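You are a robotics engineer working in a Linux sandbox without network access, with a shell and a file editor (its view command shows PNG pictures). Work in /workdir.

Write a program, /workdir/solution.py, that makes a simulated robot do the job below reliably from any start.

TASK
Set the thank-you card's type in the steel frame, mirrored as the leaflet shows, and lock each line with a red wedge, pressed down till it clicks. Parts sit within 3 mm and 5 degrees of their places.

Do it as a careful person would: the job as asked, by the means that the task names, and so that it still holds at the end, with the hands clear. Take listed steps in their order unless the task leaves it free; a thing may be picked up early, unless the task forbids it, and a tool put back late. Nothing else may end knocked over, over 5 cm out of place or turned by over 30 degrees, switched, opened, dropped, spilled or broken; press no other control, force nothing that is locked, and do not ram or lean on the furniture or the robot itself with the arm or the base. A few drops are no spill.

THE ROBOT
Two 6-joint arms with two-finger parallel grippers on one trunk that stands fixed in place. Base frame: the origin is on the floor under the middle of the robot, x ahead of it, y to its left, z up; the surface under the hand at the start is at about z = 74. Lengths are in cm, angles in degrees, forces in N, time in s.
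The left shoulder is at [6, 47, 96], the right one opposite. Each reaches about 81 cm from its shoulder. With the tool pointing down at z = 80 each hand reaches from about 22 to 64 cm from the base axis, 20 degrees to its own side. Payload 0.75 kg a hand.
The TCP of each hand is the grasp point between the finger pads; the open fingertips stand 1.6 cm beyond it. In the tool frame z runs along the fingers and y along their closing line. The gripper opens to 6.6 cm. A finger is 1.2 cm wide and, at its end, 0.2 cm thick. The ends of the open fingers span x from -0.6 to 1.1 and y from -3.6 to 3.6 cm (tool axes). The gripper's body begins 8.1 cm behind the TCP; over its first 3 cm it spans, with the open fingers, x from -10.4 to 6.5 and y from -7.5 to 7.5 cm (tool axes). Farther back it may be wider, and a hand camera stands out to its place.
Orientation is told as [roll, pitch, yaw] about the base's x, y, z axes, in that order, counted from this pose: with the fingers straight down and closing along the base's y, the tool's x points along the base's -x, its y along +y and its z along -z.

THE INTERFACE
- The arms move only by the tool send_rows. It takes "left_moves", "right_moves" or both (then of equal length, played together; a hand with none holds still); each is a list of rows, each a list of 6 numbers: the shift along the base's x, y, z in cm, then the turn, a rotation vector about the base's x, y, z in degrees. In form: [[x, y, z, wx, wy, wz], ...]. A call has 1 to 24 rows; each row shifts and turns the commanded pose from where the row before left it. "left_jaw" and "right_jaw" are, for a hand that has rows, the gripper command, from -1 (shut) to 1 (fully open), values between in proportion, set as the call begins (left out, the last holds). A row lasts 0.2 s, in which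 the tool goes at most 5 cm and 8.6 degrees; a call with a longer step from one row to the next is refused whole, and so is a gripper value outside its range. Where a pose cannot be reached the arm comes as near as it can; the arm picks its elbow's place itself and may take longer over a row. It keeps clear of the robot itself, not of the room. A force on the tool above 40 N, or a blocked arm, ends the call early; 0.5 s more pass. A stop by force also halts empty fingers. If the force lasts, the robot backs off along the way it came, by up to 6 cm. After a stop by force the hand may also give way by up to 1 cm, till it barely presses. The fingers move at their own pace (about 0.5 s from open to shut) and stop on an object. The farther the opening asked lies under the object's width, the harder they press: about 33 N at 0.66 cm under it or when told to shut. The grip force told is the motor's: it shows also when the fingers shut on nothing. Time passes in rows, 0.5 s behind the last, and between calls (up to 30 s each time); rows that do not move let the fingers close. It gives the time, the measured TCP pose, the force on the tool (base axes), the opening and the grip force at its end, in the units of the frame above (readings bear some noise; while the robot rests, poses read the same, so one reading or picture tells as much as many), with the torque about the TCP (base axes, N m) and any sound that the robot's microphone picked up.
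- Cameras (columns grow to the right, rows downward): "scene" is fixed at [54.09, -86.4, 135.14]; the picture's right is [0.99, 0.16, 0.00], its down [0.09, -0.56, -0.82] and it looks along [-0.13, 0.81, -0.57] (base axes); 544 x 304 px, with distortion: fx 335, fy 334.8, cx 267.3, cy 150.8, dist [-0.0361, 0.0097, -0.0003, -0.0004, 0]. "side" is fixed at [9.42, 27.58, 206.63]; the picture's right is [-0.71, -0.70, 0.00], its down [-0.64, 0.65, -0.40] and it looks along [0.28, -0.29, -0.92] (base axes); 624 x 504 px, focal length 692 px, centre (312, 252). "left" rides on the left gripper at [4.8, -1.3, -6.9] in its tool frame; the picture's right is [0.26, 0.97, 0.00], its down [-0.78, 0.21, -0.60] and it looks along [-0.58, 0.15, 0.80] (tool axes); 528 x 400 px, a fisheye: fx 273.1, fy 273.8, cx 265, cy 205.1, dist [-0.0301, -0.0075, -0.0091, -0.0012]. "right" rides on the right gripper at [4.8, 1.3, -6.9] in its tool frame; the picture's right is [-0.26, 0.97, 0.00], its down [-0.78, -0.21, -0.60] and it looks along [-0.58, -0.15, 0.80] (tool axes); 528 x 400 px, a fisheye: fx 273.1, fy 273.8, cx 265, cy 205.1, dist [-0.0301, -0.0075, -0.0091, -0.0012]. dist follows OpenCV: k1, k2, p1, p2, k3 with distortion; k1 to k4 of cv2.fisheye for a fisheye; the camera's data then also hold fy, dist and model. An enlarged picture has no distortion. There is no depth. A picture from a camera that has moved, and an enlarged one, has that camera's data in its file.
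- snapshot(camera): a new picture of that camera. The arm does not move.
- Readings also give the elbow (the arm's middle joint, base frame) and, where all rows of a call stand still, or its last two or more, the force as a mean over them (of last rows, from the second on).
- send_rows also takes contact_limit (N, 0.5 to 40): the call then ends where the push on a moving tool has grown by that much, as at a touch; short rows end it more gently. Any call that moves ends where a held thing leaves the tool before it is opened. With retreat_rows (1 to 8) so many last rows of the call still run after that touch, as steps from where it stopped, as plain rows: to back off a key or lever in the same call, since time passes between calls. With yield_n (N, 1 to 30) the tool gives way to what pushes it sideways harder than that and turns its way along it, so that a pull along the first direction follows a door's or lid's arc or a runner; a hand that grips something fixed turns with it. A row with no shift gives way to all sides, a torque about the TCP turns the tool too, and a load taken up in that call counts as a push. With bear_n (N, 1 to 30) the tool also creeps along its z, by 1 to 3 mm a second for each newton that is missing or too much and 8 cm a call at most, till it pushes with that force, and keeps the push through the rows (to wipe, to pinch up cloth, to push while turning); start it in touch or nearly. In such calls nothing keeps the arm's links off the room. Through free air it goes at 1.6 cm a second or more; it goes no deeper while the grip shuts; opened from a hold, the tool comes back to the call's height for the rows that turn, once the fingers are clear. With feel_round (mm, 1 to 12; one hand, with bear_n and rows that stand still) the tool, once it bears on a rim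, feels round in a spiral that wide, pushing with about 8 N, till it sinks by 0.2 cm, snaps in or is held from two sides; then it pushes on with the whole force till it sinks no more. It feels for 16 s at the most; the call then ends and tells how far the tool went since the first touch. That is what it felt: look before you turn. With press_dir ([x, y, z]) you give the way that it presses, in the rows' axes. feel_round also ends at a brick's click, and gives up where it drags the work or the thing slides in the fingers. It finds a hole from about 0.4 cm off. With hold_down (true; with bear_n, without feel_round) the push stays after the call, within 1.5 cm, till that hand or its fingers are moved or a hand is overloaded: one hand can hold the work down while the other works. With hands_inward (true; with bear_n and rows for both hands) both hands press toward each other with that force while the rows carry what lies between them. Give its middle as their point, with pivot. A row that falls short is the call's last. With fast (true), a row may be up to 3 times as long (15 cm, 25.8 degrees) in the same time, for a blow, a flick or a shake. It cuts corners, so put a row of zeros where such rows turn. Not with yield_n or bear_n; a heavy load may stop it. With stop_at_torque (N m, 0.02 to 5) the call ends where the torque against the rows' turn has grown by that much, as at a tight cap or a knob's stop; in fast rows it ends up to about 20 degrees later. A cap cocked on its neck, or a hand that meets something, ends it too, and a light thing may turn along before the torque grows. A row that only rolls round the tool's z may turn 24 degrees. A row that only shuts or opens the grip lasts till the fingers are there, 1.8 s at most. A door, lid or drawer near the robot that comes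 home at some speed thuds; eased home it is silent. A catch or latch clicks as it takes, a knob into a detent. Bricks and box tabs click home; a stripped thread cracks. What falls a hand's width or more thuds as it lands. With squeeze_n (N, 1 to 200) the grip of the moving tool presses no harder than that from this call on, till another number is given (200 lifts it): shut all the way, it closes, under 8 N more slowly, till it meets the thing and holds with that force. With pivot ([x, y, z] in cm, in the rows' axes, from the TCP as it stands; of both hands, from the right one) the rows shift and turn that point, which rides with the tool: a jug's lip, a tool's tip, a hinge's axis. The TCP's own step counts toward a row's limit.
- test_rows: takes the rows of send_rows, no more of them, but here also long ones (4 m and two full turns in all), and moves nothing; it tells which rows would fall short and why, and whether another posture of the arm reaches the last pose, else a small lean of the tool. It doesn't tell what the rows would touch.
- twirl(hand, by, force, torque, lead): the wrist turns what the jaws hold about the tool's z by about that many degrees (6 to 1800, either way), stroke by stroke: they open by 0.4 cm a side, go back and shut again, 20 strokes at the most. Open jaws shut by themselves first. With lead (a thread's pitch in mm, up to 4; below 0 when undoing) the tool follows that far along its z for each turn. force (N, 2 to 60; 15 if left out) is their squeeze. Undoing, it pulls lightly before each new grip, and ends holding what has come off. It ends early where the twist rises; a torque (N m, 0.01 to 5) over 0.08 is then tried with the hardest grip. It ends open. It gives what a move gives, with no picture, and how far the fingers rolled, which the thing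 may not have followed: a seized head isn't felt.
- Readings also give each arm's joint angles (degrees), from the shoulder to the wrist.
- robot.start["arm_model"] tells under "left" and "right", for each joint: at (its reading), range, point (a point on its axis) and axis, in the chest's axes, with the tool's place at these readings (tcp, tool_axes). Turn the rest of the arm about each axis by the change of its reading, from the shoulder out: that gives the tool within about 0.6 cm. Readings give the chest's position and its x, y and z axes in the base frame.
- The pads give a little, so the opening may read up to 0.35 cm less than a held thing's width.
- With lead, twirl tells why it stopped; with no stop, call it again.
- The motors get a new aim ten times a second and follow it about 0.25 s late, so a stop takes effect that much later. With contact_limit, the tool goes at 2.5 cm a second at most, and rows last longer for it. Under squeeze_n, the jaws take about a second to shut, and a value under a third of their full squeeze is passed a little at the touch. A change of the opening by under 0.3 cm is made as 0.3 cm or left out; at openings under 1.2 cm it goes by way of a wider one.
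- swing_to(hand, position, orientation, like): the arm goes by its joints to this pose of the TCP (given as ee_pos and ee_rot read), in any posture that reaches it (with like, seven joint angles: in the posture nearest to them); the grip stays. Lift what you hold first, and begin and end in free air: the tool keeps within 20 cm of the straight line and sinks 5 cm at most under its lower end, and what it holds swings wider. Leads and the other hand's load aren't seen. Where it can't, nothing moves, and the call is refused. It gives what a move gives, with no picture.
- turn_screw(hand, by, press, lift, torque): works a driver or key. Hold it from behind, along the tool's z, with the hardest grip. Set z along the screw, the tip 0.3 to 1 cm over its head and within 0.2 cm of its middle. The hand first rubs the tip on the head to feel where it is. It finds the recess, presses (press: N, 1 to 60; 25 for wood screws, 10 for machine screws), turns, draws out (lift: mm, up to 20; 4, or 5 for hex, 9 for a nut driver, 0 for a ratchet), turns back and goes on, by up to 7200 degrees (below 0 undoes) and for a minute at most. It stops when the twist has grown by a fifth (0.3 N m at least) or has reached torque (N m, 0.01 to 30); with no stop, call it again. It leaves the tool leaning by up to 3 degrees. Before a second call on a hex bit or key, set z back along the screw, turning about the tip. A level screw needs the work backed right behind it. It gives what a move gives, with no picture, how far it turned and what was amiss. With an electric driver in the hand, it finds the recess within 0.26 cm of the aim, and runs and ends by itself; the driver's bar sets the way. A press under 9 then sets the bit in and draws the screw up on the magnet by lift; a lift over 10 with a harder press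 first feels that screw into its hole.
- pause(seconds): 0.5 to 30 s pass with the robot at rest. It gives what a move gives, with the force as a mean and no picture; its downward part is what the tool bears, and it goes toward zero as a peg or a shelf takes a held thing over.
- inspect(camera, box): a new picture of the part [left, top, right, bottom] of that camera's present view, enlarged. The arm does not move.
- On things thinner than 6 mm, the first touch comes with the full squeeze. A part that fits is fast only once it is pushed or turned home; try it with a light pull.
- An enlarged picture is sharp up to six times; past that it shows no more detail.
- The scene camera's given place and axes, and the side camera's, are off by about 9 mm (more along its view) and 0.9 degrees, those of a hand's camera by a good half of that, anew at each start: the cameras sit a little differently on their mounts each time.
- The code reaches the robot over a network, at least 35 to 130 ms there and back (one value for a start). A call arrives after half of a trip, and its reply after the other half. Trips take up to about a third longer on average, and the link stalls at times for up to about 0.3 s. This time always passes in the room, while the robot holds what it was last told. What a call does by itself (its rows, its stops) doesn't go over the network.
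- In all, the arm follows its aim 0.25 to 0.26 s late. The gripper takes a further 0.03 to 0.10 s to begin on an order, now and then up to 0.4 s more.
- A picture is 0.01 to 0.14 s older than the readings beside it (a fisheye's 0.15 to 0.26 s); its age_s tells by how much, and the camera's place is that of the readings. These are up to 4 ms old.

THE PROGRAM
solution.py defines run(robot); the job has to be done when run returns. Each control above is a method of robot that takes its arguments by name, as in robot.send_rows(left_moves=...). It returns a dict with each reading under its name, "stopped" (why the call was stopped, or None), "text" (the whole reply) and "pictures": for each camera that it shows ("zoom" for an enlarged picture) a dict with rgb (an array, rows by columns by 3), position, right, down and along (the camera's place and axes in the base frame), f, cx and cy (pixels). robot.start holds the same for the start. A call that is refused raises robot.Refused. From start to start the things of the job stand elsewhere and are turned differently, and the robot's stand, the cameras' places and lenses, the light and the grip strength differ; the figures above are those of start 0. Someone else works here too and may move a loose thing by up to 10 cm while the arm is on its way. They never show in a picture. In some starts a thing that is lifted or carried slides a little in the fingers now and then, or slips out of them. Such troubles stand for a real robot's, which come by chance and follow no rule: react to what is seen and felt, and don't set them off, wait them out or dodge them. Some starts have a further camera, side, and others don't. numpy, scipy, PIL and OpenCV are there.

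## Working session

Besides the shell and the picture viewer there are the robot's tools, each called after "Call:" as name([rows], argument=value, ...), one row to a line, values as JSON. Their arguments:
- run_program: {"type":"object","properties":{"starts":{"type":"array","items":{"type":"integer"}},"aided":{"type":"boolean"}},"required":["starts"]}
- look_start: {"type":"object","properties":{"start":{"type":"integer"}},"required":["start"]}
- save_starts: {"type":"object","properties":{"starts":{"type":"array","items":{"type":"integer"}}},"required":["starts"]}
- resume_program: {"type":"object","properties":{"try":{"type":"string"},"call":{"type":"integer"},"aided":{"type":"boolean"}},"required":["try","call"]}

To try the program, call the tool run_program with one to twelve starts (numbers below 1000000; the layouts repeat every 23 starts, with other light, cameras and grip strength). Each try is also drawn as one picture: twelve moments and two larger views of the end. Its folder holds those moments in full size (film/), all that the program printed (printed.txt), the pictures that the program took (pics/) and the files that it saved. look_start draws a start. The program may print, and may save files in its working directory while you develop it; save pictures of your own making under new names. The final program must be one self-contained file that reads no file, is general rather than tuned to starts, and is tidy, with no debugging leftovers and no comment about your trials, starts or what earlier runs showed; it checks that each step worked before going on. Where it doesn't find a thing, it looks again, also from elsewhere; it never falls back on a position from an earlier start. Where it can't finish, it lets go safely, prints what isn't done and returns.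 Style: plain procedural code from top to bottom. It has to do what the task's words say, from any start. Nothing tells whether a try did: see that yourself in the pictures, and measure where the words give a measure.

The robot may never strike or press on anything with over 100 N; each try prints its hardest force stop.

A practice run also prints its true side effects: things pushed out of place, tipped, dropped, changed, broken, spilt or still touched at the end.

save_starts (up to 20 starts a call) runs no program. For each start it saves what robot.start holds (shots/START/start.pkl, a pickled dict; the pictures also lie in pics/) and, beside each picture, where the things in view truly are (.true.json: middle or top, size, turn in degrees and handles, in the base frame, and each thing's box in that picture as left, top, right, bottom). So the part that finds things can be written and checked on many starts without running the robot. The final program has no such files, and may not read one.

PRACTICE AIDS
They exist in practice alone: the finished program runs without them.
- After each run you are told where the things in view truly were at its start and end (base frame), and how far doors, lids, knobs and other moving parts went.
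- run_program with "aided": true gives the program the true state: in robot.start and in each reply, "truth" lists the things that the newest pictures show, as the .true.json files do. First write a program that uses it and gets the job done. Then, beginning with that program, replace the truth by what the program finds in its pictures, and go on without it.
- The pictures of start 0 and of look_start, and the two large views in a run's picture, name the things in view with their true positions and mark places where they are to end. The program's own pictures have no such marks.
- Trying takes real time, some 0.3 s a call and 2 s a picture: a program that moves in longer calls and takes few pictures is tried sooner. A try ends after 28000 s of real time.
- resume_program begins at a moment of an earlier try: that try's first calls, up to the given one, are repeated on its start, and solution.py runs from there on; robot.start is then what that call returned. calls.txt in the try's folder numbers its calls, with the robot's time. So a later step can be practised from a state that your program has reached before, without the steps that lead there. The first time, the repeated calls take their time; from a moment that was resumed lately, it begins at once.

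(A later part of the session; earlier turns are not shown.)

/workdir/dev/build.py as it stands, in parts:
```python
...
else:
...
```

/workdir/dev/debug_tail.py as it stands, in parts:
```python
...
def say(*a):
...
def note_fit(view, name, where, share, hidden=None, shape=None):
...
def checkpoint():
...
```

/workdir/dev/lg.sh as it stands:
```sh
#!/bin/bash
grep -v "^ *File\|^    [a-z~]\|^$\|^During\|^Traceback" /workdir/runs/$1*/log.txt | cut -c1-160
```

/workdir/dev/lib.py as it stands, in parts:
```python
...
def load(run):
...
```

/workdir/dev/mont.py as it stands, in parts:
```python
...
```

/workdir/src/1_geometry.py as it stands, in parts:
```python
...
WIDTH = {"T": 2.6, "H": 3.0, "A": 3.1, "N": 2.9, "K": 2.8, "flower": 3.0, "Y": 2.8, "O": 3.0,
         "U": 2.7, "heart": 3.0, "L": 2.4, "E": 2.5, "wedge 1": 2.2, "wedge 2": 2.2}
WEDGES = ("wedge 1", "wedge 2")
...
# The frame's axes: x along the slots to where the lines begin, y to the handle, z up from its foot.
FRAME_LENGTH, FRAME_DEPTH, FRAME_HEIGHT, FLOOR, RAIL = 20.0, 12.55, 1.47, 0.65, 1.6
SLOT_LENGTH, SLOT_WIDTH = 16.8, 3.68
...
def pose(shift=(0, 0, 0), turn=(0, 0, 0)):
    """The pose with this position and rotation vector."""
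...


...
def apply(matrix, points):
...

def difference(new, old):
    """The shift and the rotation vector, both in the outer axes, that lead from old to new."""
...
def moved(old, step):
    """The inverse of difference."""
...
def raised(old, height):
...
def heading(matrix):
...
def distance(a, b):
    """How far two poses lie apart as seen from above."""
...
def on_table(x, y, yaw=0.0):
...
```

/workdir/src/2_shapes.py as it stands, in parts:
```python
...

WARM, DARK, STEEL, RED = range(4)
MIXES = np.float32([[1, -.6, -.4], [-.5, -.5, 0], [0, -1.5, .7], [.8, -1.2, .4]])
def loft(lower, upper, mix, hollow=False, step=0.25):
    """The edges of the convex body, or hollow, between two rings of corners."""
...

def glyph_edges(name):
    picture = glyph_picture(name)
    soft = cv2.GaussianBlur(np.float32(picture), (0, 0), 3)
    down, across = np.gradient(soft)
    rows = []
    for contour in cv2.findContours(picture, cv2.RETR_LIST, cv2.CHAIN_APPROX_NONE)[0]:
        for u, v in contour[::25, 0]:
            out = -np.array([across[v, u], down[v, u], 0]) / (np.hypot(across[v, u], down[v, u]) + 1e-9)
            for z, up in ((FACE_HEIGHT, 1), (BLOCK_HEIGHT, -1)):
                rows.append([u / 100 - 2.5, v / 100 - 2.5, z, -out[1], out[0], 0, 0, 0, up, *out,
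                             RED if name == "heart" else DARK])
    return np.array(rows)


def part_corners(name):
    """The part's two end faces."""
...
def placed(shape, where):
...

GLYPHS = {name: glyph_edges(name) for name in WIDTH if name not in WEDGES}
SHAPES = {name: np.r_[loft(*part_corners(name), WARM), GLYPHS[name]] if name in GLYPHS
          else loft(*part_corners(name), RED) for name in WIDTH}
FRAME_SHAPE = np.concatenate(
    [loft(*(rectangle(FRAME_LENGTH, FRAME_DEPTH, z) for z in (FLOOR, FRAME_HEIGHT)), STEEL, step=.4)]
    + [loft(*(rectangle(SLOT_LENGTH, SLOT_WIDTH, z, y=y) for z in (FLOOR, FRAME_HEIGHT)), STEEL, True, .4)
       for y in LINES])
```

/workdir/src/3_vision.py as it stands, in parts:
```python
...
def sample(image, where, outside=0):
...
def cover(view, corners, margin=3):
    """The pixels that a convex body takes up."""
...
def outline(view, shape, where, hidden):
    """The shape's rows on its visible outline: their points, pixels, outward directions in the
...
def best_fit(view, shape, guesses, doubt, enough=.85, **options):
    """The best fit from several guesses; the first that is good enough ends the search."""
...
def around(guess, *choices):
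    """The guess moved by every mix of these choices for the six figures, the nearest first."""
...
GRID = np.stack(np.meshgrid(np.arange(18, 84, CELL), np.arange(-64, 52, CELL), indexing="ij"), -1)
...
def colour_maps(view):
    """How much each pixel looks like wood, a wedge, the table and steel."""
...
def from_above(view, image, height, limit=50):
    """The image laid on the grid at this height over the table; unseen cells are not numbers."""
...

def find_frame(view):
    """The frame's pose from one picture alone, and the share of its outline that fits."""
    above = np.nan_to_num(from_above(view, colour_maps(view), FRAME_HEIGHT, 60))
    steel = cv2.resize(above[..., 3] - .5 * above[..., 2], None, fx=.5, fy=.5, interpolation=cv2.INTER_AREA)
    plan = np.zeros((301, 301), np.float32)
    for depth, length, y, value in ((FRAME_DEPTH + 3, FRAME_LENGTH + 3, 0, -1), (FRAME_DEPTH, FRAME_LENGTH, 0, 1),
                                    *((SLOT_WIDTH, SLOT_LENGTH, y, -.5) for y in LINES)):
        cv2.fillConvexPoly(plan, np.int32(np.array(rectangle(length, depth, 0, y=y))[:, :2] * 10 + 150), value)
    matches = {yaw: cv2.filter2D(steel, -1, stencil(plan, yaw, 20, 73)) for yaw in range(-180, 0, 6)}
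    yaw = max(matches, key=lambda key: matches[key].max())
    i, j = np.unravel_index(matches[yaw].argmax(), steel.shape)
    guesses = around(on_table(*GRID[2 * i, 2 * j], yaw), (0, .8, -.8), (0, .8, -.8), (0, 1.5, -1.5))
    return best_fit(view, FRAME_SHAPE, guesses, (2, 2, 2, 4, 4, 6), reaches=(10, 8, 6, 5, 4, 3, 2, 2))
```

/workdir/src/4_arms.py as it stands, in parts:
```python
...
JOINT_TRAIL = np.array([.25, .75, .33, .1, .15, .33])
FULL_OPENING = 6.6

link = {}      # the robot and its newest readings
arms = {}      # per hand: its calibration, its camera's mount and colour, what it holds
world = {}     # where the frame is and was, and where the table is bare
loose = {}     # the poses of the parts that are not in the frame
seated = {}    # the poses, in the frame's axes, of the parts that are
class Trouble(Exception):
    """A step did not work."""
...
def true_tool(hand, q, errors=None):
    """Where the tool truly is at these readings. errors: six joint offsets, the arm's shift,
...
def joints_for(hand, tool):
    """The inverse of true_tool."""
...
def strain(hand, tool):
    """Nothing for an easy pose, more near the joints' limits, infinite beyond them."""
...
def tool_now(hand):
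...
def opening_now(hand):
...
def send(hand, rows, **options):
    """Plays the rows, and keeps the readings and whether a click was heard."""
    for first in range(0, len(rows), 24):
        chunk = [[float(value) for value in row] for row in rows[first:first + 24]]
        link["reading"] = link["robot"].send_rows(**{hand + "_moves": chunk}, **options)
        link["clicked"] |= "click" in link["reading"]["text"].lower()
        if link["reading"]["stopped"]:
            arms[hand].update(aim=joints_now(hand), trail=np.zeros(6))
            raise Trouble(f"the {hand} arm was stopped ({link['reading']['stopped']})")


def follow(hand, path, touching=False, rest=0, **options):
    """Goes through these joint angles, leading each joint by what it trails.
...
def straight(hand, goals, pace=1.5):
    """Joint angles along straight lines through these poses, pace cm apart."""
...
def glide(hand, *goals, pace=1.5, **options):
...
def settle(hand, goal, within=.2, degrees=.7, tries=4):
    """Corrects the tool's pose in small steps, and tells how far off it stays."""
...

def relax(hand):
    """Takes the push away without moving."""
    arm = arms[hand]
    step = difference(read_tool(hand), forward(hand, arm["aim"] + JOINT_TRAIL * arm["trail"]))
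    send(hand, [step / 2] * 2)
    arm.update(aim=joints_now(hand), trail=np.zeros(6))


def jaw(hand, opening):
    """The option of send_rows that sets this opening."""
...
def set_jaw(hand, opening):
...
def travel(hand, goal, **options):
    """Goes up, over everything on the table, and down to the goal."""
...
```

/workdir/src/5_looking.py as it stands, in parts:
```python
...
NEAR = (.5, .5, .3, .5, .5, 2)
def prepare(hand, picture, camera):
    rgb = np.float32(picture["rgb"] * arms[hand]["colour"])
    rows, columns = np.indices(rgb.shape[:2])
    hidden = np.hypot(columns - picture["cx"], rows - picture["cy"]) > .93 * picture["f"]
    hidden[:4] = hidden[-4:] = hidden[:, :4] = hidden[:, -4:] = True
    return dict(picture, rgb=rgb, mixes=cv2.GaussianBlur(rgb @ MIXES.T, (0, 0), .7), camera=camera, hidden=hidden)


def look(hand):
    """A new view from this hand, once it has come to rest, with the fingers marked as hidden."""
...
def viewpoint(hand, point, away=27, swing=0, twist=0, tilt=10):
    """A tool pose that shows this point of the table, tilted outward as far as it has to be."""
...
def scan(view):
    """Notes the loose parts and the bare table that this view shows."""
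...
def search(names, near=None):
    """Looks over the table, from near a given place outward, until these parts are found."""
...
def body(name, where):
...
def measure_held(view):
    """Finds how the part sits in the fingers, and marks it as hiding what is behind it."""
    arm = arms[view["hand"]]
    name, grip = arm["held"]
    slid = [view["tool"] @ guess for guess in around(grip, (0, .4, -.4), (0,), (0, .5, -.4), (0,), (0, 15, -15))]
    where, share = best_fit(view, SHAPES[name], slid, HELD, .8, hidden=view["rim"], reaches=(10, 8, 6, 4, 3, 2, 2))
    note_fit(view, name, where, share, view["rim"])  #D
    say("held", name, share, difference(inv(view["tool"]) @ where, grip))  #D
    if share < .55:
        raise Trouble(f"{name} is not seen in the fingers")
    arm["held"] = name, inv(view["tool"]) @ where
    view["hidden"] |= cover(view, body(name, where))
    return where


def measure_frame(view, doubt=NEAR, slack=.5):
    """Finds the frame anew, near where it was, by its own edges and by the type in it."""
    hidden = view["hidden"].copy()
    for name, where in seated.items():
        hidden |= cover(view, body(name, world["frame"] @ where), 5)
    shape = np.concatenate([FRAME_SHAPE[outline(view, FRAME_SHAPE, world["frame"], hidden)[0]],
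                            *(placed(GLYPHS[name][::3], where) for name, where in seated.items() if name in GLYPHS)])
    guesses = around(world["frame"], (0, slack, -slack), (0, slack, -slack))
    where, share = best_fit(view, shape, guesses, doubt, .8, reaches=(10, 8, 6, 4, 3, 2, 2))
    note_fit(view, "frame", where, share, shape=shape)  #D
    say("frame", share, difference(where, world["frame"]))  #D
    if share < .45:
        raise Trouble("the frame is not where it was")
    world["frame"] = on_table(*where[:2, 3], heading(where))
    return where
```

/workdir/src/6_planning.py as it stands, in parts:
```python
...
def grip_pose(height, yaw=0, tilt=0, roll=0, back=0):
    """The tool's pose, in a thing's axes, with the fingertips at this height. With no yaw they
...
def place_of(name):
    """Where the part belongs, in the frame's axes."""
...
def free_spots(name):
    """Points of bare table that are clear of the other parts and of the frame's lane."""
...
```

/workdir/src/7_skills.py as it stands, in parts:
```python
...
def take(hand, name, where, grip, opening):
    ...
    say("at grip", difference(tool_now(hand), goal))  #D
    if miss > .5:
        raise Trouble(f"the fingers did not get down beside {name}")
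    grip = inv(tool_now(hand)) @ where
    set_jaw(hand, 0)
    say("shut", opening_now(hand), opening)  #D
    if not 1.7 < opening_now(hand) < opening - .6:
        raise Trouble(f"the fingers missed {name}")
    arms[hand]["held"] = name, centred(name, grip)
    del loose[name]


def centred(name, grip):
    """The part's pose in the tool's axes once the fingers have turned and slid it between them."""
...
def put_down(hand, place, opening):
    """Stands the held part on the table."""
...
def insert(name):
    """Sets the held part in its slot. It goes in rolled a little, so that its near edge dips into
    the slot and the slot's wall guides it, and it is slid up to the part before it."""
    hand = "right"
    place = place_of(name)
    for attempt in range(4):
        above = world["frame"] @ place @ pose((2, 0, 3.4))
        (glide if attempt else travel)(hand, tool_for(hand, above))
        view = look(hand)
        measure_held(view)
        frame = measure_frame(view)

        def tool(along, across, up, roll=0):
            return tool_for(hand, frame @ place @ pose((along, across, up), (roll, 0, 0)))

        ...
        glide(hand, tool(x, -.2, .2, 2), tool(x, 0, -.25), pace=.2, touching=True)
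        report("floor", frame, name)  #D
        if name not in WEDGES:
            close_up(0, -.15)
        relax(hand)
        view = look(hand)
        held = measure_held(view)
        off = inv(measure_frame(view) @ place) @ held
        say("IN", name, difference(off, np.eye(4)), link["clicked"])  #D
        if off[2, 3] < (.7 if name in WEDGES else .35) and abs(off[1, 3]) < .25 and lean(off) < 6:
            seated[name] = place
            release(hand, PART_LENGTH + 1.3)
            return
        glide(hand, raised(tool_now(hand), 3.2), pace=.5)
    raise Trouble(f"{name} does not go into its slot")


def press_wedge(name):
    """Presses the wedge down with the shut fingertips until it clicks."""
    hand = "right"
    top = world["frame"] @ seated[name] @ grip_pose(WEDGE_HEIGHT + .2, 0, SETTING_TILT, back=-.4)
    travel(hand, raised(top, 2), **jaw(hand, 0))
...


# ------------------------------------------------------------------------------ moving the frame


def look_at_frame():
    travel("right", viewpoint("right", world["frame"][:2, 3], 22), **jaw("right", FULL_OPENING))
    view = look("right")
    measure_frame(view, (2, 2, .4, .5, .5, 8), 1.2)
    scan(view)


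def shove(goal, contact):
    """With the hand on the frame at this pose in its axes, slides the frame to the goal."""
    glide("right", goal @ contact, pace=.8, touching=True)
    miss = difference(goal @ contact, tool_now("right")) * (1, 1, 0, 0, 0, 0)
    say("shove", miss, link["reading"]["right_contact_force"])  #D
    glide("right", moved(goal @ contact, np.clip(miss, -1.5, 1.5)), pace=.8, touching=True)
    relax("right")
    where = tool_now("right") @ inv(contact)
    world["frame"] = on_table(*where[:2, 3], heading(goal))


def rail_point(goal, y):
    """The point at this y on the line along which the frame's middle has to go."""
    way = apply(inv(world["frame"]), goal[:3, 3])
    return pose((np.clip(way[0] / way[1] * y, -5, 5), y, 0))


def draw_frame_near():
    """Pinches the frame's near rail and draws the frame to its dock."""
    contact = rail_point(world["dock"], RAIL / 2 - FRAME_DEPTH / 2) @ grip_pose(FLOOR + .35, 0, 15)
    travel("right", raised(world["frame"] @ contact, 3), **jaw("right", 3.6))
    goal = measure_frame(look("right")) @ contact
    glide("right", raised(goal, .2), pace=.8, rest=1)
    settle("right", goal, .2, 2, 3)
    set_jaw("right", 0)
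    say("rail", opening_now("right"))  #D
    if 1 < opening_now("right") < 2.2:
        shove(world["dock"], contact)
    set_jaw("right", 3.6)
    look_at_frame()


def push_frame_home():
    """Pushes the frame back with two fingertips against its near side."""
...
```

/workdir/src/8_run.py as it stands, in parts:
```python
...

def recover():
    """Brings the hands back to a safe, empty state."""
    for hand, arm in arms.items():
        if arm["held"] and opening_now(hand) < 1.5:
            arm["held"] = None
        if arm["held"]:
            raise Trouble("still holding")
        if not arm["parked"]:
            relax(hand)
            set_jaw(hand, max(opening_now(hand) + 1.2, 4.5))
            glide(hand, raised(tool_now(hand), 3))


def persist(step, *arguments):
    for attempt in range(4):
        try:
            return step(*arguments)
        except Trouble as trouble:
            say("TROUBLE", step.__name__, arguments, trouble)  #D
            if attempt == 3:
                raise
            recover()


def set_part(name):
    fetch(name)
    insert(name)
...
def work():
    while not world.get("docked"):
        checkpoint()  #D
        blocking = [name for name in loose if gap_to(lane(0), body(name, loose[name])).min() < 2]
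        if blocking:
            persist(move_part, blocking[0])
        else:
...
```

View /workdir/dev/m.png

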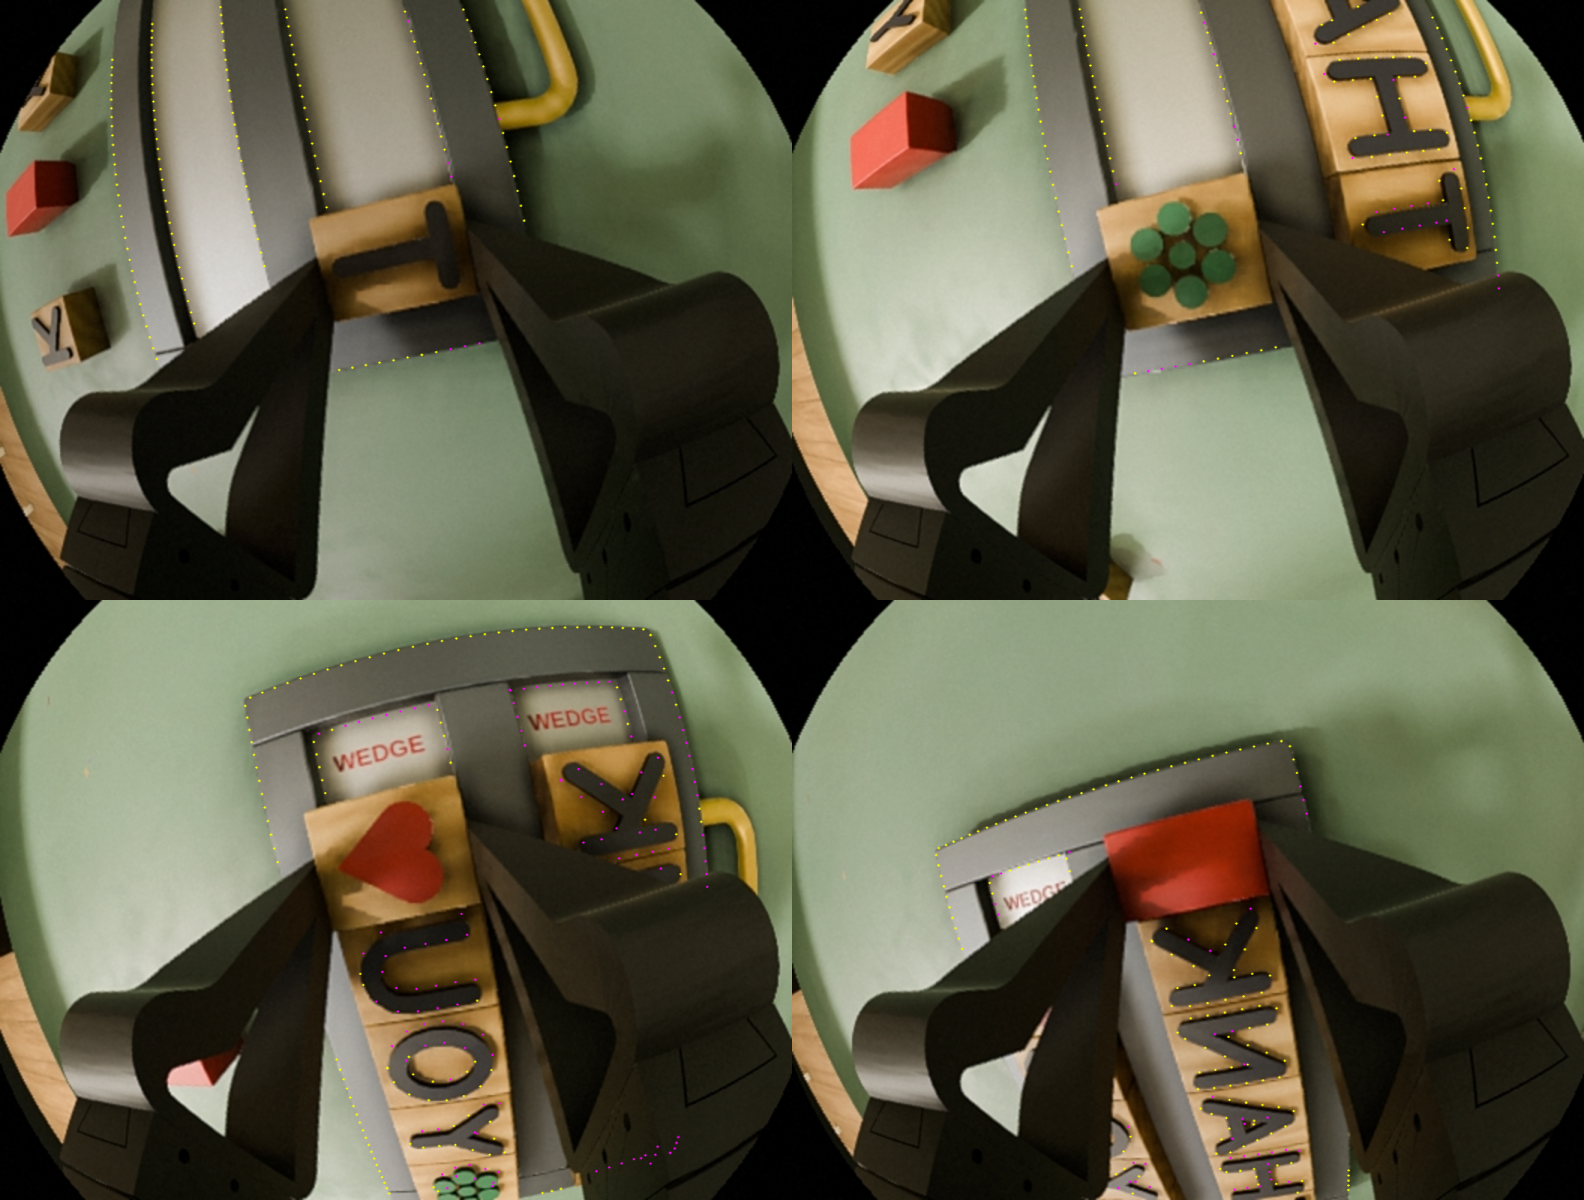

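```bash
cd /workdir && python3 - <<'E'
p='src/2_shapes.py';s=open(p).read()
s=s.replace('WARM, DARK, STEEL, RED = range(4)','WARM, DARK, PAPER, RED, GREY = range(5)')
s=s.replace('(FLOOR, FRAME_HEIGHT)), STEEL, step=.4)','(FLOOR, FRAME_HEIGHT)), GREY, step=.4)').replace('STEEL, True, .4)','PAPER, True, .4)')
s=s.replace('def glyph_edges(name):','def glyph_edges(name, step=25):').replace('contour[::25, 0]','contour[::step, 0]')
s=s.replace('''GLYPHS = {name: glyph_edges(name) for name in WIDTH if name not in WEDGES}
SHAPES = {name: np.r_[loft(*part_corners(name), WARM), GLYPHS[name]] if name in GLYPHS
''','''GLYPHS = {name: glyph_edges(name, 50) for name in WIDTH if name not in WEDGES}
SHAPES = {name: np.r_[loft(*part_corners(name), WARM), glyph_edges(name)] if name in GLYPHS
''')
open(p,'w').write(s)
p='src/5_looking.py';s=open(p).read()
s=s.replace('''    return dict(picture, rgb=rgb, mixes=cv2.GaussianBlur(rgb @ MIXES.T, (0, 0), .7), camera=camera, hidden=hidden)
''','''    soft = cv2.GaussianBlur(rgb, (0, 0), 1)
    greyness = soft @ np.float32([400, -800, 400]) / (soft.sum(2) + 30)
    mixes = np.dstack([cv2.GaussianBlur(rgb @ MIXES.T, (0, 0), .7), greyness])
    return dict(picture, rgb=rgb, mixes=mixes, camera=camera, hidden=hidden)
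''')
s=s.replace('GLYPHS[name][::3]','GLYPHS[name]')
s=s.replace('''    slid = [view["tool"] @ guess for guess in around(grip, (0, .4, -.4), (0,), (0, .5, -.4), (0,), (0, 15, -15))]
''','''    slid = [view["tool"] @ guess for start in (centred(name, grip), grip)
            for guess in around(start, (0, .4, -.4), (0,), (0, .5, -.4), (0,), (0, 15, -15))]
''')
open(p,'w').write(s)
p='src/4_arms.py';s=open(p).read()
s=s.replace('''FULL_OPENING = 6.6
''','''# How hard each joint pushes back when it is held off its command, in N m per degree.
JOINT_STIFFNESS = np.array([2, 4.4, 4.2, 1, 1.8, .16])
FULL_OPENING = 6.6
''')
s=s.replace('''def relax(hand):''','''def bear(hand, tool, force):
    """With the fingertips held at this tool pose by what they touch, pushes with this force."""
    q = joints_for(hand, tool)
    tips = [apply(true_tool(hand, q + nudge), (.15, 0, 1.6)) for nudge in .01 * np.r_[np.zeros((1, 6)), np.eye(6)]]
    torques = np.degrees((np.array(tips[1:]) - tips[0]) @ force)
    start, end = arms[hand]["aim"], q + torques / JOINT_STIFFNESS
    follow(hand, [start + share * (end - start) for share in (.34, .67, 1)], touching=True)


def relax(hand):''')
open(p,'w').write(s)
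p='src/7_skills.py';s=open(p).read()
s=s.replace('arms[hand]["held"] = name, centred(name, grip)','arms[hand]["held"] = name, grip')
s=s.replace('''            seated[name] = place
''','''            seated[name] = place
            if name in WEDGES:
                goal = tool_now(hand)
                for force in range(8, 37, 4):
                    bear(hand, goal, (0, 0, -force))
                    say("press", force, difference(tool_now(hand), goal), link["reading"]["right_contact_force"], link["clicked"], link["reading"]["text"][:80])  #D
                    if link["clicked"]:
                        break
''')
open(p,'w').write(s)
p='src/8_run.py';s=open(p).read()
s=s.replace('''        checkpoint()  #D
        if name in WEDGES:
            press_wedge(name)
''','')
open(p,'w').write(s)
E
python3 dev/build.py runs/012_start0/state_492.z; python3 -c "
exec(open('/workdir/dev/lib.py').read())
print(sample(np.zeros((10,10,5),np.float32),np.ones((3,4,2))).shape)"
```

```text
1344 lines
(3, 4, 5)
```

Call:
resume_program(try="012_start0", call=492, aided=true)

```text
start 0: the program ran to its end; ended at 907 s after 98 calls; force stops 0; side effects: none; picture: runs/014_start0/film.png
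truly, at the start (base frame, cm): letter t block middle [56.2, -23.8, 75.2], turned -81.0 degrees; letter h block middle [46.5, 13.0, 75.2], turned 88.0 degrees; letter a block middle [55.3, -41.0, 75.2], turned -93.0 degrees; letter n block middle [44.5, 22.9, 75.2], turned 6.0 degrees; letter k block middle [62.1, -24.4, 75.2], turned -93.0 degrees; flower block middle [54.9, 14.1, 75.2], turned -161.0 degrees; letter y block middle [37.9, -5.0, 75.2], turned 125.0 degrees; letter o block middle [35.9, -33.5, 75.2], turned -69.0 degrees; letter u block middle [52.1, 6.1, 75.2], turned -94.0 degrees; heart block middle [44.2, -43.1, 75.2], turned -130.0 degrees; locking wedge middle [40.3, -16.5, 75.4], turned -75.0 degrees; locking wedge middle [65.1, 4.8, 75.4], turned 8.0 degrees; printing frame middle [54.5, -10.0, 74.8], turned -90.0 degrees; letter l block middle [56.5, -34.0, 75.2], turned -85.0 degrees; letter e block middle [56.5, 21.5, 75.2], turned 82.0 degrees
truly, at the end (base frame, cm): letter t block middle [54.1, -20.8, 75.8], turned -88.0 degrees; letter h block middle [54.0, -18.0, 75.8], turned -88.0 degrees; letter a block middle [53.9, -14.9, 75.8], turned -88.0 degrees; letter n block middle [53.8, -11.9, 75.8], turned -88.0 degrees; letter k block middle [53.7, -9.1, 75.8], turned -88.0 degrees; flower block middle [48.4, -20.7, 75.8], turned 92.0 degrees; letter y block middle [48.3, -17.8, 75.8], turned -88.0 degrees; letter o block middle [48.2, -15.0, 75.8], turned 92.0 degrees; letter u block middle [48.1, -12.2, 75.8], turned -88.0 degrees; heart block middle [48.0, -9.4, 75.8], turned -88.0 degrees; locking wedge middle [53.7, -6.4, 76.0], turned -88.0 degrees; locking wedge middle [48.0, -6.6, 76.0], turned -88.0 degrees; printing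 frame middle [52.6, -13.7, 74.8], turned -88.0 degrees; letter l block middle [56.5, -34.0, 75.2], turned -85.0 degrees; paper pad middle [59.0, 44.0, 74.6], turned -95.0 degrees; letter e block middle [56.5, 21.5, 75.2], turned 82.0 degrees
run
    try: _run(Spy(robot))
         ~~~~^^^^^^^^^^^^
  File "solution.py", line 1344, in _run
    work()
    ~~~~^^
  File "solution.py", line 1284, in work
    push_frame_home()
    ~~~~~~~~~~~~~~~^^
  File "solution.py", line 1219, in push_frame_home
    look_at_frame()
    ~~~~~~~~~~~~~^^
  File "solution.py", line 1173, in look_at_frame
    measure_frame(view, (2, 2, .4, .5, .5, 8), 1.2)
    ~~~~~~~~~~~~~^^^^^^^^^^^^^^^^^^^^^^^^^^^^^^^^^^
  File "solution.py", line 844, in measure_frame
    raise Trouble("the frame is not where it was")
<run_path>.Trouble: the frame is not where it was

calls 98 views 9 real 107 sim 906.6 troubles 0
```

```bash
cd /workdir && dev/lg.sh 014; cat > /tmp/a.py <<'E'
exec(open('/workdir/dev/lib.py').read())
L=load('014_start0')
for name,kw,r,aims in L['calls']:
    if 'lick' in r['text']: print({k:v for k,v in r.items() if k[:4] not in ('left','righ','ches')})
E
python3 /tmp/a.py
```

```text
 756 #492 v-1 checkpoint 492
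 767 #496 v0 take wedge 1 1.00 [-0.2   0.15  0.18  0.   -0.   -0.12]
 770 #498 v0 at grip [-0.03 -0.11  0.13 -0.2   0.28 -0.05]
 771 #499 v0 shut 3.44 5.00
 780 #503 v1 held wedge 1 0.91 [-0.04  0.03 -0.05 -0.47 -0.08 -0.13]
 780 #503 v1 frame 0.67 [-0.03 -0.01  0.15  0.06  0.05  0.11]
 787 #508 v1    ready [-0.75  0.27  1.58  5.   -0.16  0.19] [-11.1, -7.8, 1.6]
 788 #509 v1    slid [0.02 0.31 1.32 5.2  0.46 0.24] [12.4, 10.0, -4.7]
 790 #510 v1    down [-0.05  0.32  0.63  5.41  0.22  0.21] [-10.8, -7.4, 2.7]
 792 #511 v1    wall [ 0.01 -0.06  0.41  5.33  0.16  0.03] [13.9, 8.7, -5.2]
 794 #512 v1    floor [-0.14 -0.01 -0.03  0.22  0.19 -0.25] [-12.0, -7.5, 4.2]
 796 #515 v2 held wedge 1 0.80 [ 0.03  0.04 -0.1   0.22 -0.45 -0.03]
 796 #515 v2 frame 0.67 [-0.02 -0.    0.22  0.1   0.04 -0.15]
 796 #515 v2 IN wedge 1 [-0.16  0.03  0.01 -0.06 -0.2  -0.04] False
 797 #516 v2 press 8 [ 0.   -0.01 -0.05  0.11 -0.   -0.18] [3.9, 0.7, 10.9] False time: 796.9
left_ee_pos: [36.69, 39.13, 95.62]
left_ee_rot: [-6.4, -0.7, 2.5]
le
 798 #517 v2 press 12 [-0.01 -0.01 -0.06  0.12 -0.09 -0.22] [1.2, 1.7, 13.4] False time: 798.0
left_ee_pos: [36.69, 39.13, 95.62]
left_ee_rot: [-6.4, -0.7, 2.5]
le
 799 #518 v2 press 16 [-0.03 -0.03 -0.13  0.14 -0.34 -0.03] [6.0, 6.4, 13.2] False time: 799.2
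left_ee_pos: [36.69, 39.13, 95.62]
left_ee_rot: [-6.4, -0.7, 2.5]
le
 800 #519 v2 press 20 [-0.03 -0.02 -0.14  0.15 -0.43 -0.06] [8.2, 5.5, 17.8] False time: 800.3
left_ee_pos: [36.69, 39.13, 95.62]
left_ee_rot: [-6.4, -0.7, 2.5]
le
 802 #520 v2 press 24 [-0.03 -0.03 -0.15  0.14 -0.42  0.04] [9.9, 8.0, 22.1] False time: 801.5
left_ee_pos: [36.69, 39.13, 95.62]
left_ee_rot: [-6.4, -0.7, 2.5]
le
 803 #521 v2 press 28 [-0.02 -0.03 -0.16  0.16 -0.52 -0.1 ] [11.8, 9.9, 26.4] False time: 802.6
left_ee_pos: [36.69, 39.13, 95.62]
left_ee_rot: [-6.4, -0.7, 2.5]
le
 804 #522 v2 press 32 [-0.02 -0.03 -0.16  0.15 -0.51 -0.  ] [5.8, 6.0, 27.7] False time: 803.8
left_ee_pos: [36.69, 39.13, 95.62]
left_ee_rot: [-6.4, -0.7, 2.5]
le
 805 #523 v2 press 36 [-0.01 -0.02 -0.17  0.15 -0.51 -0.  ] [9.8, 8.1, 33.6] False time: 804.9
left_ee_pos: [36.69, 39.13, 95.62]
left_ee_rot: [-6.4, -0.7, 2.5]
le
 809 #526 v2 checkpoint 526
 809 #526 v2 plan wedge 2 6.26 left grip -28.00 44.00 to [35. -8.] -90.01
 819 #530 v3 take wedge 2 0.91 [-0.21 -0.03  0.09 -0.01 -0.    2.29]
 824 #534 v3 at grip [ 0.01 -0.16 -0.05 -0.42  0.01 -0.05]
 825 #535 v3 shut 4.04 6.22
 832 #539 v4 held wedge 2 0.75 [-0.01 -0.17 -0.02  0.09 -0.78 -0.38]
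 835 #541 v4 put [-0.05 -0.13  0.03 -0.32  0.03  0.12]
 849 #548 v5 take wedge 2 1.00 [ 0.16  0.    0.05 -0.   -0.   -0.83]
 853 #551 v5 at grip [-0.09 -0.09 -0.15 -0.15  0.26 -0.33]
 854 #552 v5 shut 3.44 5.00
 858 #555 v6 held wedge 2 0.96 [ 0.04 -0.1  -0.03 -0.11 -0.14  0.12]
 858 #555 v6 frame 0.64 [-0.02  0.07  0.15  0.08 -0.01 -0.02]
 862 #558 v6    ready [-0.72  0.41  1.41  5.06  0.13 -0.3 ] [8.7, 7.6, -4.7]
 864 #559 v6    slid [0.11 0.24 1.4  4.98 0.01 0.16] [9.8, 8.6, -4.9]
 866 #560 v6    down [-0.03  0.07  0.57  4.78 -0.07  0.51] [-6.1, -5.0, 2.9]
 867 #561 v6    wall [ 0.1  -0.06  0.49  5.13  0.11 -0.  ] [11.8, 7.7, -6.0]
 869 #562 v6    floor [-0.03 -0.08  0.01  0.22  0.28 -0.03] [-6.8, -3.6, 3.5]
 871 #565 v7 held wedge 2 0.88 [ 0.02  0.01 -0.05  0.07 -0.06 -0.01]
 871 #565 v7 frame 0.55 [-0.03  0.05  0.05  0.25  0.04  0.16]
 871 #565 v7 IN wedge 2 [ 0.02 -0.01  0.18  0.03  0.14 -0.26] False
 872 #566 v7 press 8 [-0.02 -0.02 -0.08  0.23 -0.25 -0.09] [11.1, 8.2, 6.9] False time: 872.5
left_ee_pos: [36.58, 38.89, 95.62]
left_ee_rot: [-2.9, -0.4, 0.8]
le
 874 #567 v7 press 12 [-0.02 -0.03 -0.09  0.22 -0.4   0.22] [0.5, 2.5, 10.6] False time: 873.7
left_ee_pos: [36.58, 38.9, 95.63]
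left_ee_rot: [-2.9, -0.4, 0.8]
lef
 875 #568 v7 press 16 [-0.02 -0.06 -0.1   0.23 -0.48  0.29] [4.0, 4.1, 12.3] False time: 874.8
left_ee_pos: [36.58, 38.9, 95.63]
left_ee_rot: [-2.9, -0.4, 0.8]
lef
 876 #569 v7 press 20 [-0.02 -0.07 -0.11  0.13 -0.5   0.18] [3.7, 3.5, 16.7] False time: 876.0
left_ee_pos: [36.58, 38.9, 95.63]
left_ee_rot: [-2.9, -0.4, 0.8]
lef
 877 #570 v7 press 24 [-0.02 -0.07 -0.12  0.13 -0.5   0.18] [7.9, 7.9, 19.7] False time: 877.1
left_ee_pos: [36.57, 38.9, 95.64]
left_ee_rot: [-2.9, -0.4, 0.8]
lef
 878 #571 v7 press 28 [-0.02 -0.07 -0.14  0.14 -0.58  0.24] [0.0, 2.9, 23.9] False time: 878.3
left_ee_pos: [36.55, 38.9, 95.64]
left_ee_rot: [-2.9, -0.4, 0.8]
lef
 880 #572 v7 press 32 [-0.01 -0.02 -0.21  0.16 -0.76  0.17] [11.8, 12.1, 22.2] False time: 879.5
left_ee_pos: [36.55, 38.9, 95.64]
left_ee_rot: [-2.9, -0.4, 0.8]
lef
 881 #573 v7 press 36 [ 0.01 -0.02 -0.22  0.07 -0.85  0.22] [5.6, 6.9, 27.2] False time: 880.7
left_ee_pos: [36.55, 38.9, 95.65]
left_ee_rot: [-2.9, -0.4, 0.8]
lef
 885 #576 v7 checkpoint 576
 899 #584 v7 shove [ 2.1  -1.52  0.    0.   -0.   -0.  ] [-18.9, -6.5, 10.5]
 907 #590 v8 frame 0.28 [ 0.43 -0.2  -0.4   0.01  0.01  1.65]
         ~~~~^^^^^^^^^^^^
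<run_path>.Trouble: the frame is not where it was
```

View /workdir/runs/014_start0/film.png

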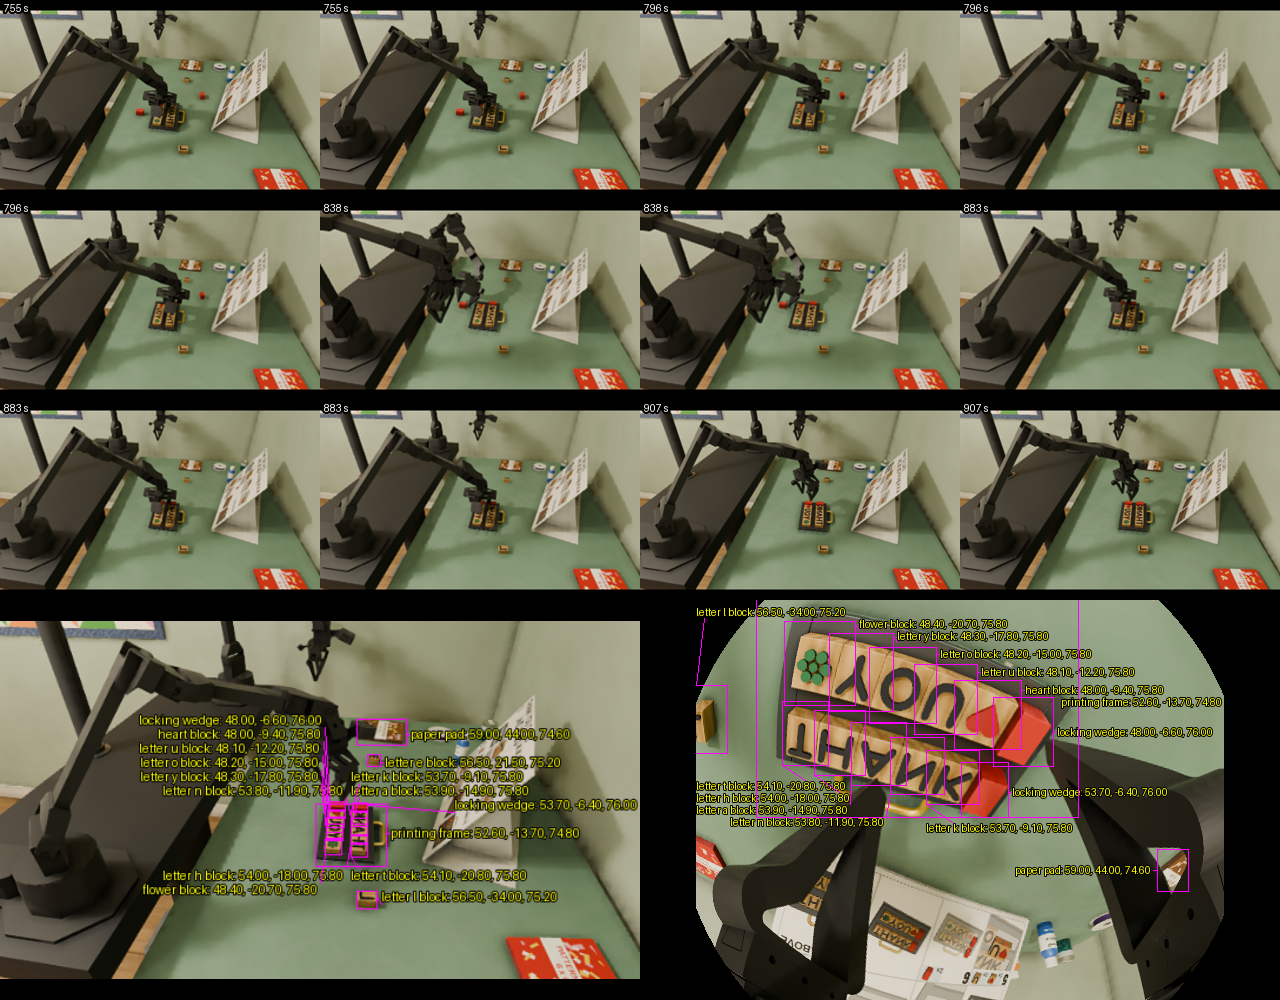

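```bash
cd /workdir && cat > /tmp/a.py <<'E'
exec(open('/workdir/dev/lib.py').read())
import collections
for run in ('014_start0','013_start0','012_start0','011_start0'):
  L=load(run);keys=collections.Counter()
  for i,(name,kw,r,aims) in enumerate(L['calls']):
    keys.update(r.keys())
    for l in r['text'].splitlines():
        if l.split('_')[0] not in ('left','right') and l.split()[0] not in ('time:','chest','right','left'): 
            if name!='snapshot': print(run,i,name,l[:200])
  print([k for k in keys if k[:4] not in ('left','righ')])
L=load('014_start0')
for d in L['views']:
    print([(t['centre'],t['yaw']) for t in d['truth'] if 'wedge' in t['name']])
print(d['truth'][-1]);print([t for t in d['truth'] if 'wedge' in t['name'] or 'frame' in t['name']])
E
python3 /tmp/a.py; cat runs/014_start0/printed.txt | tail -5; ls runs/014_start0
```

```text
014_start0 25 send_rows heard: snap
014_start0 79 send_rows heard: snap
['stopped', 'text', 'time', 'chest position', 'chest axes', 'taken', 'heard']
['stopped', 'text', 'time', 'chest position', 'chest axes', 'taken']
['stopped', 'text', 'time', 'chest position', 'chest axes', 'taken']
['stopped', 'text', 'time', 'chest position', 'chest axes', 'taken']
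[([35.0, -14.0, 75.4], 90.0), ([65.1, 4.8, 75.4], 8.0)]
[([50.1, -8.6, 79.0], -91.0), ([65.1, 4.8, 75.4], 8.0)]
[([50.2, -6.6, 76.1], -91.0), ([65.1, 4.8, 75.4], 8.0)]
[([50.1, -6.6, 76.0], -91.0), ([65.1, 4.8, 75.4], 8.0)]
[([50.1, -6.6, 76.0], -91.0), ([35.4, -7.8, 79.5], -91.0)]
[([50.1, -6.6, 76.0], -91.0), ([35.2, -8.4, 75.4], -92.0)]
[([50.1, -6.6, 76.0], -91.0), ([44.2, -8.9, 78.9], -91.0)]
[([50.1, -6.6, 76.0], -91.0), ([44.4, -6.6, 76.2], -91.0)]
[([53.7, -6.4, 76.0], -88.0), ([48.0, -6.6, 76.0], -88.0)]
{'name': 'letter e block', 'centre': [56.5, 21.5, 75.2], 'size': [2.5, 3.6, 2.3], 'yaw': 82.0, 'tilt': 0, 'foot_top_z': [74.0, 76.3]}
[{'name': 'locking wedge', 'centre': [53.7, -6.4, 76.0], 'size': [2.2, 3.6, 2.8], 'yaw': -88.0, 'tilt': 0, 'foot_top_z': [74.6, 77.4]}, {'name': 'locking wedge', 'centre': [48.0, -6.6, 76.0], 'size': [2.2, 3.6, 2.8], 'yaw': -88.0, 'tilt': 0, 'foot_top_z': [74.6, 77.4]}, {'name': 'printing frame', 'centre': [52.6, -13.7, 74.8], 'size': [20.0, 15.6, 1.6], 'yaw': -88.0, 'tilt': 0, 'foot_top_z': [74.0, 75.6], 'handles': [[59.7, -13.5, 75.0]]}]
  File "solution.py", line 844, in measure_frame
    raise Trouble("the frame is not where it was")
<run_path>.Trouble: the frame is not where it was

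calls 98 views 9 real 107 sim 906.6 troubles 0
calls.txt
film
film.png
log.pkl
log.txt
pics
printed.txt
solution.py
state_492.z
state_526.z
state_576.z
```

```bash
cd /workdir && python3 - <<'E'
p='src/1_geometry.py';s=open(p).read()
s=s.replace('20.0, 12.55, 1.47, 0.65, 1.6','20.0, 12.55, 1.42, 0.6, 1.6');open(p,'w').write(s)
p='src/4_arms.py';s=open(p).read()
s=s.replace('''link["clicked"] |= "click" in link["reading"]["text"].lower()''','''link["clicked"] |= any(sound in str(link["reading"].get("heard")) for sound in ("snap", "click"))
        if link["reading"].get("heard"): say("HEARD", link["reading"]["heard"])  #D''')
old=s[s.index('def bear('):s.index('def relax(')]
new='''def bearing_on(hand, q, force):
    """The aim with which the fingertips, held at these joint angles, push with this force."""
    tips = [apply(true_tool(hand, q + nudge), (.15, 0, 1.6)) for nudge in .01 * np.r_[np.zeros((1, 6)), np.eye(6)]]
    return q + np.degrees((np.array(tips[1:]) - tips[0]) @ force) / JOINT_STIFFNESS


def bear(hand, tool, force):
    start, end = arms[hand]["aim"], bearing_on(hand, joints_for(hand, tool), force)
    follow(hand, [start + share * (end - start) for share in (.34, .67, 1)], touching=True)


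'''
s=s.replace(old,new);open(p,'w').write(s)
p='src/3_vision.py';s=open(p).read()
old=s[s.index('def find_frame('):s.index('    above = np.nan_to_num(from_above(view, colour_maps(view), FRAME_HEIGHT')]
s=s.replace(old,'''def spot_frame(view):
    """Guesses at the frame's pose from one picture alone."""
''')
old=s[s.index('    guesses = around(on_table(*GRID[2 * i'):]
s=s.replace(old,'''    return around(on_table(*GRID[2 * i, 2 * j], yaw), (0, .8, -.8), (0, .8, -.8), (0, 1.5, -1.5))


def find_frame(view):
    return best_fit(view, FRAME_SHAPE, spot_frame(view), (2, 2, 2, 4, 4, 6), reaches=(10, 8, 6, 5, 4, 3, 2, 2))


''')
open(p,'w').write(s)
p='src/5_looking.py';s=open(p).read()
old=s[s.index('def measure_frame('):]
new='''def fit_frame(view, guesses, doubt):
    """The frame's pose by its own edges and by the type in it, and the share of them that fits."""
    hidden = view["hidden"].copy()
    for name, where in seated.items():
        hidden |= cover(view, body(name, guesses[0] @ where), 5)
    shape = np.concatenate([FRAME_SHAPE[outline(view, FRAME_SHAPE, guesses[0], hidden)[0]],
                            *(placed(GLYPHS[name], where) for name, where in seated.items() if name in GLYPHS)])
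    where, share = best_fit(view, shape, guesses, doubt, .75, reaches=(10, 8, 6, 4, 3, 2, 2))
    note_fit(view, "frame", where, share, shape=shape)  #D
    say("frame", share, difference(where, world["frame"]))  #D
    return where, share


def measure_frame(view):
    """Finds the frame anew, near where it was or else anywhere in the view."""
    where, share = fit_frame(view, around(world["frame"], (0, .5, -.5), (0, .5, -.5)), NEAR)
    if share < .55:
        where, share = max((where, share), fit_frame(view, spot_frame(view), (2, 2, .4, .5, .5, 8)), key=lambda result: result[1])
    if share < .45:
        raise Trouble("the frame is not where it was")
    world["frame"] = on_table(*where[:2, 3], heading(where))
    return where


'''
s=s.replace(old,new);open(p,'w').write(s)
p='src/7_skills.py';s=open(p).read()
s=s.replace('''                goal = tool_now(hand)
                for force in range(8, 37, 4):''','''                goal = tool_now(hand)
                for force in range(12, 41, 4):''').replace(', link["clicked"], link["reading"]["text"][:80])',', link["clicked"])')
s=s.replace('''    place = place_of(name)
    for attempt''','''    place = place_of(name)
    link["clicked"] = False
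    for attempt''')
old=s[s.index('def press_wedge('):s.index('# ------------------------------------------------------------------------------ moving the frame')]
s=s.replace(old,'')
old=s[s.index('def look_at_frame('):]
new='''def look_at_frame():
    travel("right", viewpoint("right", world["frame"][:2, 3], 24), **jaw("right", FULL_OPENING))
    view = look("right")
    measure_frame(view)
    scan(view)


def shove(goal, contact):
    """With the hand on the frame at this pose in its axes, slides the frame to the goal."""
    way = goal[:3, 3] - world["frame"][:3, 3]
    path = straight("right", [goal @ contact], .7)
    follow("right", [bearing_on("right", q, min(k + 1, 3) * 3.5 * way / norm(way)) for k, q in enumerate(path)], touching=True)
    say("shove", difference(tool_now("right"), goal @ contact), link["reading"]["right_contact_force"])  #D
    short = (goal @ contact - tool_now("right"))[:3, 3] @ way / norm(way)
    world["frame"] = pose(-short * way / norm(way)) @ goal
    relax("right")


def draw_frame_near():
    """Pinches the frame's near rail, where the line of its way crosses, and draws it to its dock."""
    way, y = apply(inv(world["frame"]), world["dock"][:3, 3]), RAIL / 2 - FRAME_DEPTH / 2
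    contact = pose((np.clip(way[0] / way[1] * y, -5, 5), y, 0)) @ grip_pose(FLOOR + .35, 0, 15)
    travel("right", raised(world["frame"] @ contact, 3), **jaw("right", 3.6))
    goal = measure_frame(look("right")) @ contact
    glide("right", raised(goal, .2), pace=.8, rest=1)
    settle("right", goal, .2, 2, 3)
    set_jaw("right", 0)
    say("rail", opening_now("right"))  #D
    if 1 < opening_now("right") < 2.2:
        shove(world["dock"], contact)
    set_jaw("right", 3.6)
    look_at_frame()


def push_frame(axis, length):
    """Pushes the frame along one of its axes, with the open fingertips against the middle of a side."""
    way = np.sign(length) * np.eye(3)[axis]
    half = (FRAME_LENGTH, FRAME_DEPTH)[axis] / 2
    contact = pose(-(half + .55) * way) @ grip_pose(.65, np.degrees(np.arctan2(way[1], way[0])) + 180, 15)
    if axis == 1:
        contact = pose(-(half + .55) * way) @ grip_pose(.65, np.degrees(np.arctan2(way[1], way[0])), -20)
    before = world["frame"] @ pose(-way) @ contact
    travel("right", raised(before, 3.5), **jaw("right", FULL_OPENING))
    glide("right", raised(before, .2), pace=.8, rest=1)
    settle("right", before, .25, 2, 3)
    glide("right", world["frame"] @ contact, pace=.5, touching=True)
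    shove(world["frame"] @ pose(abs(length) * way), contact)
    glide("right", moved(tool_now("right"), np.r_[-world["frame"][:3, :3] @ way, 0, 0, 0]))
    look_at_frame()


def push_frame_home():
    for axis in (0, 1, 0, 1):
        length = apply(inv(world["frame"]), world["home"][:3, 3])[axis]
        if (-length, length)[axis] > 1.2:
            push_frame(axis, length)
    say("home", difference(world["frame"], world["home"]))  #D


'''
s=s.replace(old,new);open(p,'w').write(s)
p='src/8_run.py';s=open(p).read()
old=s[s.index('def recover('):s.index('def persist(')]
new='''def recover():
    """Brings the hands back to a safe, empty state."""
    for hand, arm in arms.items():
        if arm["parked"]:
            continue
        relax(hand)
        if arm["held"]:
            name, grip = arm["held"]
            where = tool_now(hand) @ grip
            if opening_now(hand) < 1.5:
                arm["held"] = None
                say("LOST", name, where[:3, 3])  #D
                set_jaw(hand, FULL_OPENING)
                search([name], where)
            else:
                loose[name] = where
                spots = free_spots(name)
                del loose[name]
                places = [on_table(*spot, heading(where)) for spot in spots]
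                put_down(hand, min(places, key=lambda place: strain(hand, place @ inv(grip)) + distance(place, where) / 20), 5.5)
        else:
            set_jaw(hand, max(opening_now(hand), 5))
            glide(hand, raised(tool_now(hand), 3))


'''
s=s.replace(old,new);open(p,'w').write(s)
E
python3 dev/build.py runs/014_start0/state_576.z
```

```text
1361 lines
```

Call:
resume_program(try="014_start0", call=576, aided=true)

```text
start 0: the program ran to its end; ended at 921 s after 21 calls; force stops 0; side effects: none; picture: runs/015_start0/film.png
truly, at the start (base frame, cm): letter t block middle [56.2, -23.8, 75.2], turned -81.0 degrees; letter h block middle [46.5, 13.0, 75.2], turned 88.0 degrees; letter a block middle [55.3, -41.0, 75.2], turned -93.0 degrees; letter n block middle [44.5, 22.9, 75.2], turned 6.0 degrees; letter k block middle [62.1, -24.4, 75.2], turned -93.0 degrees; flower block middle [54.9, 14.1, 75.2], turned -161.0 degrees; letter y block middle [37.9, -5.0, 75.2], turned 125.0 degrees; letter o block middle [35.9, -33.5, 75.2], turned -69.0 degrees; letter u block middle [52.1, 6.1, 75.2], turned -94.0 degrees; heart block middle [44.2, -43.1, 75.2], turned -130.0 degrees; locking wedge middle [40.3, -16.5, 75.4], turned -75.0 degrees; locking wedge middle [65.1, 4.8, 75.4], turned 8.0 degrees; printing frame middle [54.5, -10.0, 74.8], turned -90.0 degrees; letter l block middle [56.5, -34.0, 75.2], turned -85.0 degrees; letter e block middle [56.5, 21.5, 75.2], turned 82.0 degrees
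truly, at the end (base frame, cm): letter t block middle [54.4, -17.5, 75.8], turned -91.0 degrees; letter h block middle [54.4, -14.7, 75.8], turned -91.0 degrees; letter a block middle [54.5, -11.6, 75.8], turned -91.0 degrees; letter n block middle [54.6, -8.6, 75.8], turned -91.0 degrees; letter k block middle [54.6, -5.8, 75.8], turned -91.0 degrees; flower block middle [48.7, -17.1, 75.8], turned 89.0 degrees; letter y block middle [48.8, -14.2, 75.8], turned -91.0 degrees; letter o block middle [48.8, -11.4, 75.8], turned 89.0 degrees; letter u block middle [48.9, -8.6, 75.8], turned -91.0 degrees; heart block middle [48.9, -5.7, 75.8], turned -91.0 degrees; locking wedge middle [54.7, -3.1, 76.0], turned -91.0 degrees; locking wedge middle [49.0, -3.0, 76.0], turned -91.0 degrees; letter l block middle [56.5, -34.0, 75.2], turned -85.0 degrees; paper pad middle [59.0, 44.0, 74.6], turned -95.0 degrees; letter e block middle [56.5, 21.5, 75.2], turned 82.0 degrees; ink case middle [52.0, -65.0, 74.9], turned -82.0 degrees
calls 21 views 2 real 117 sim 921.3 troubles 0
```

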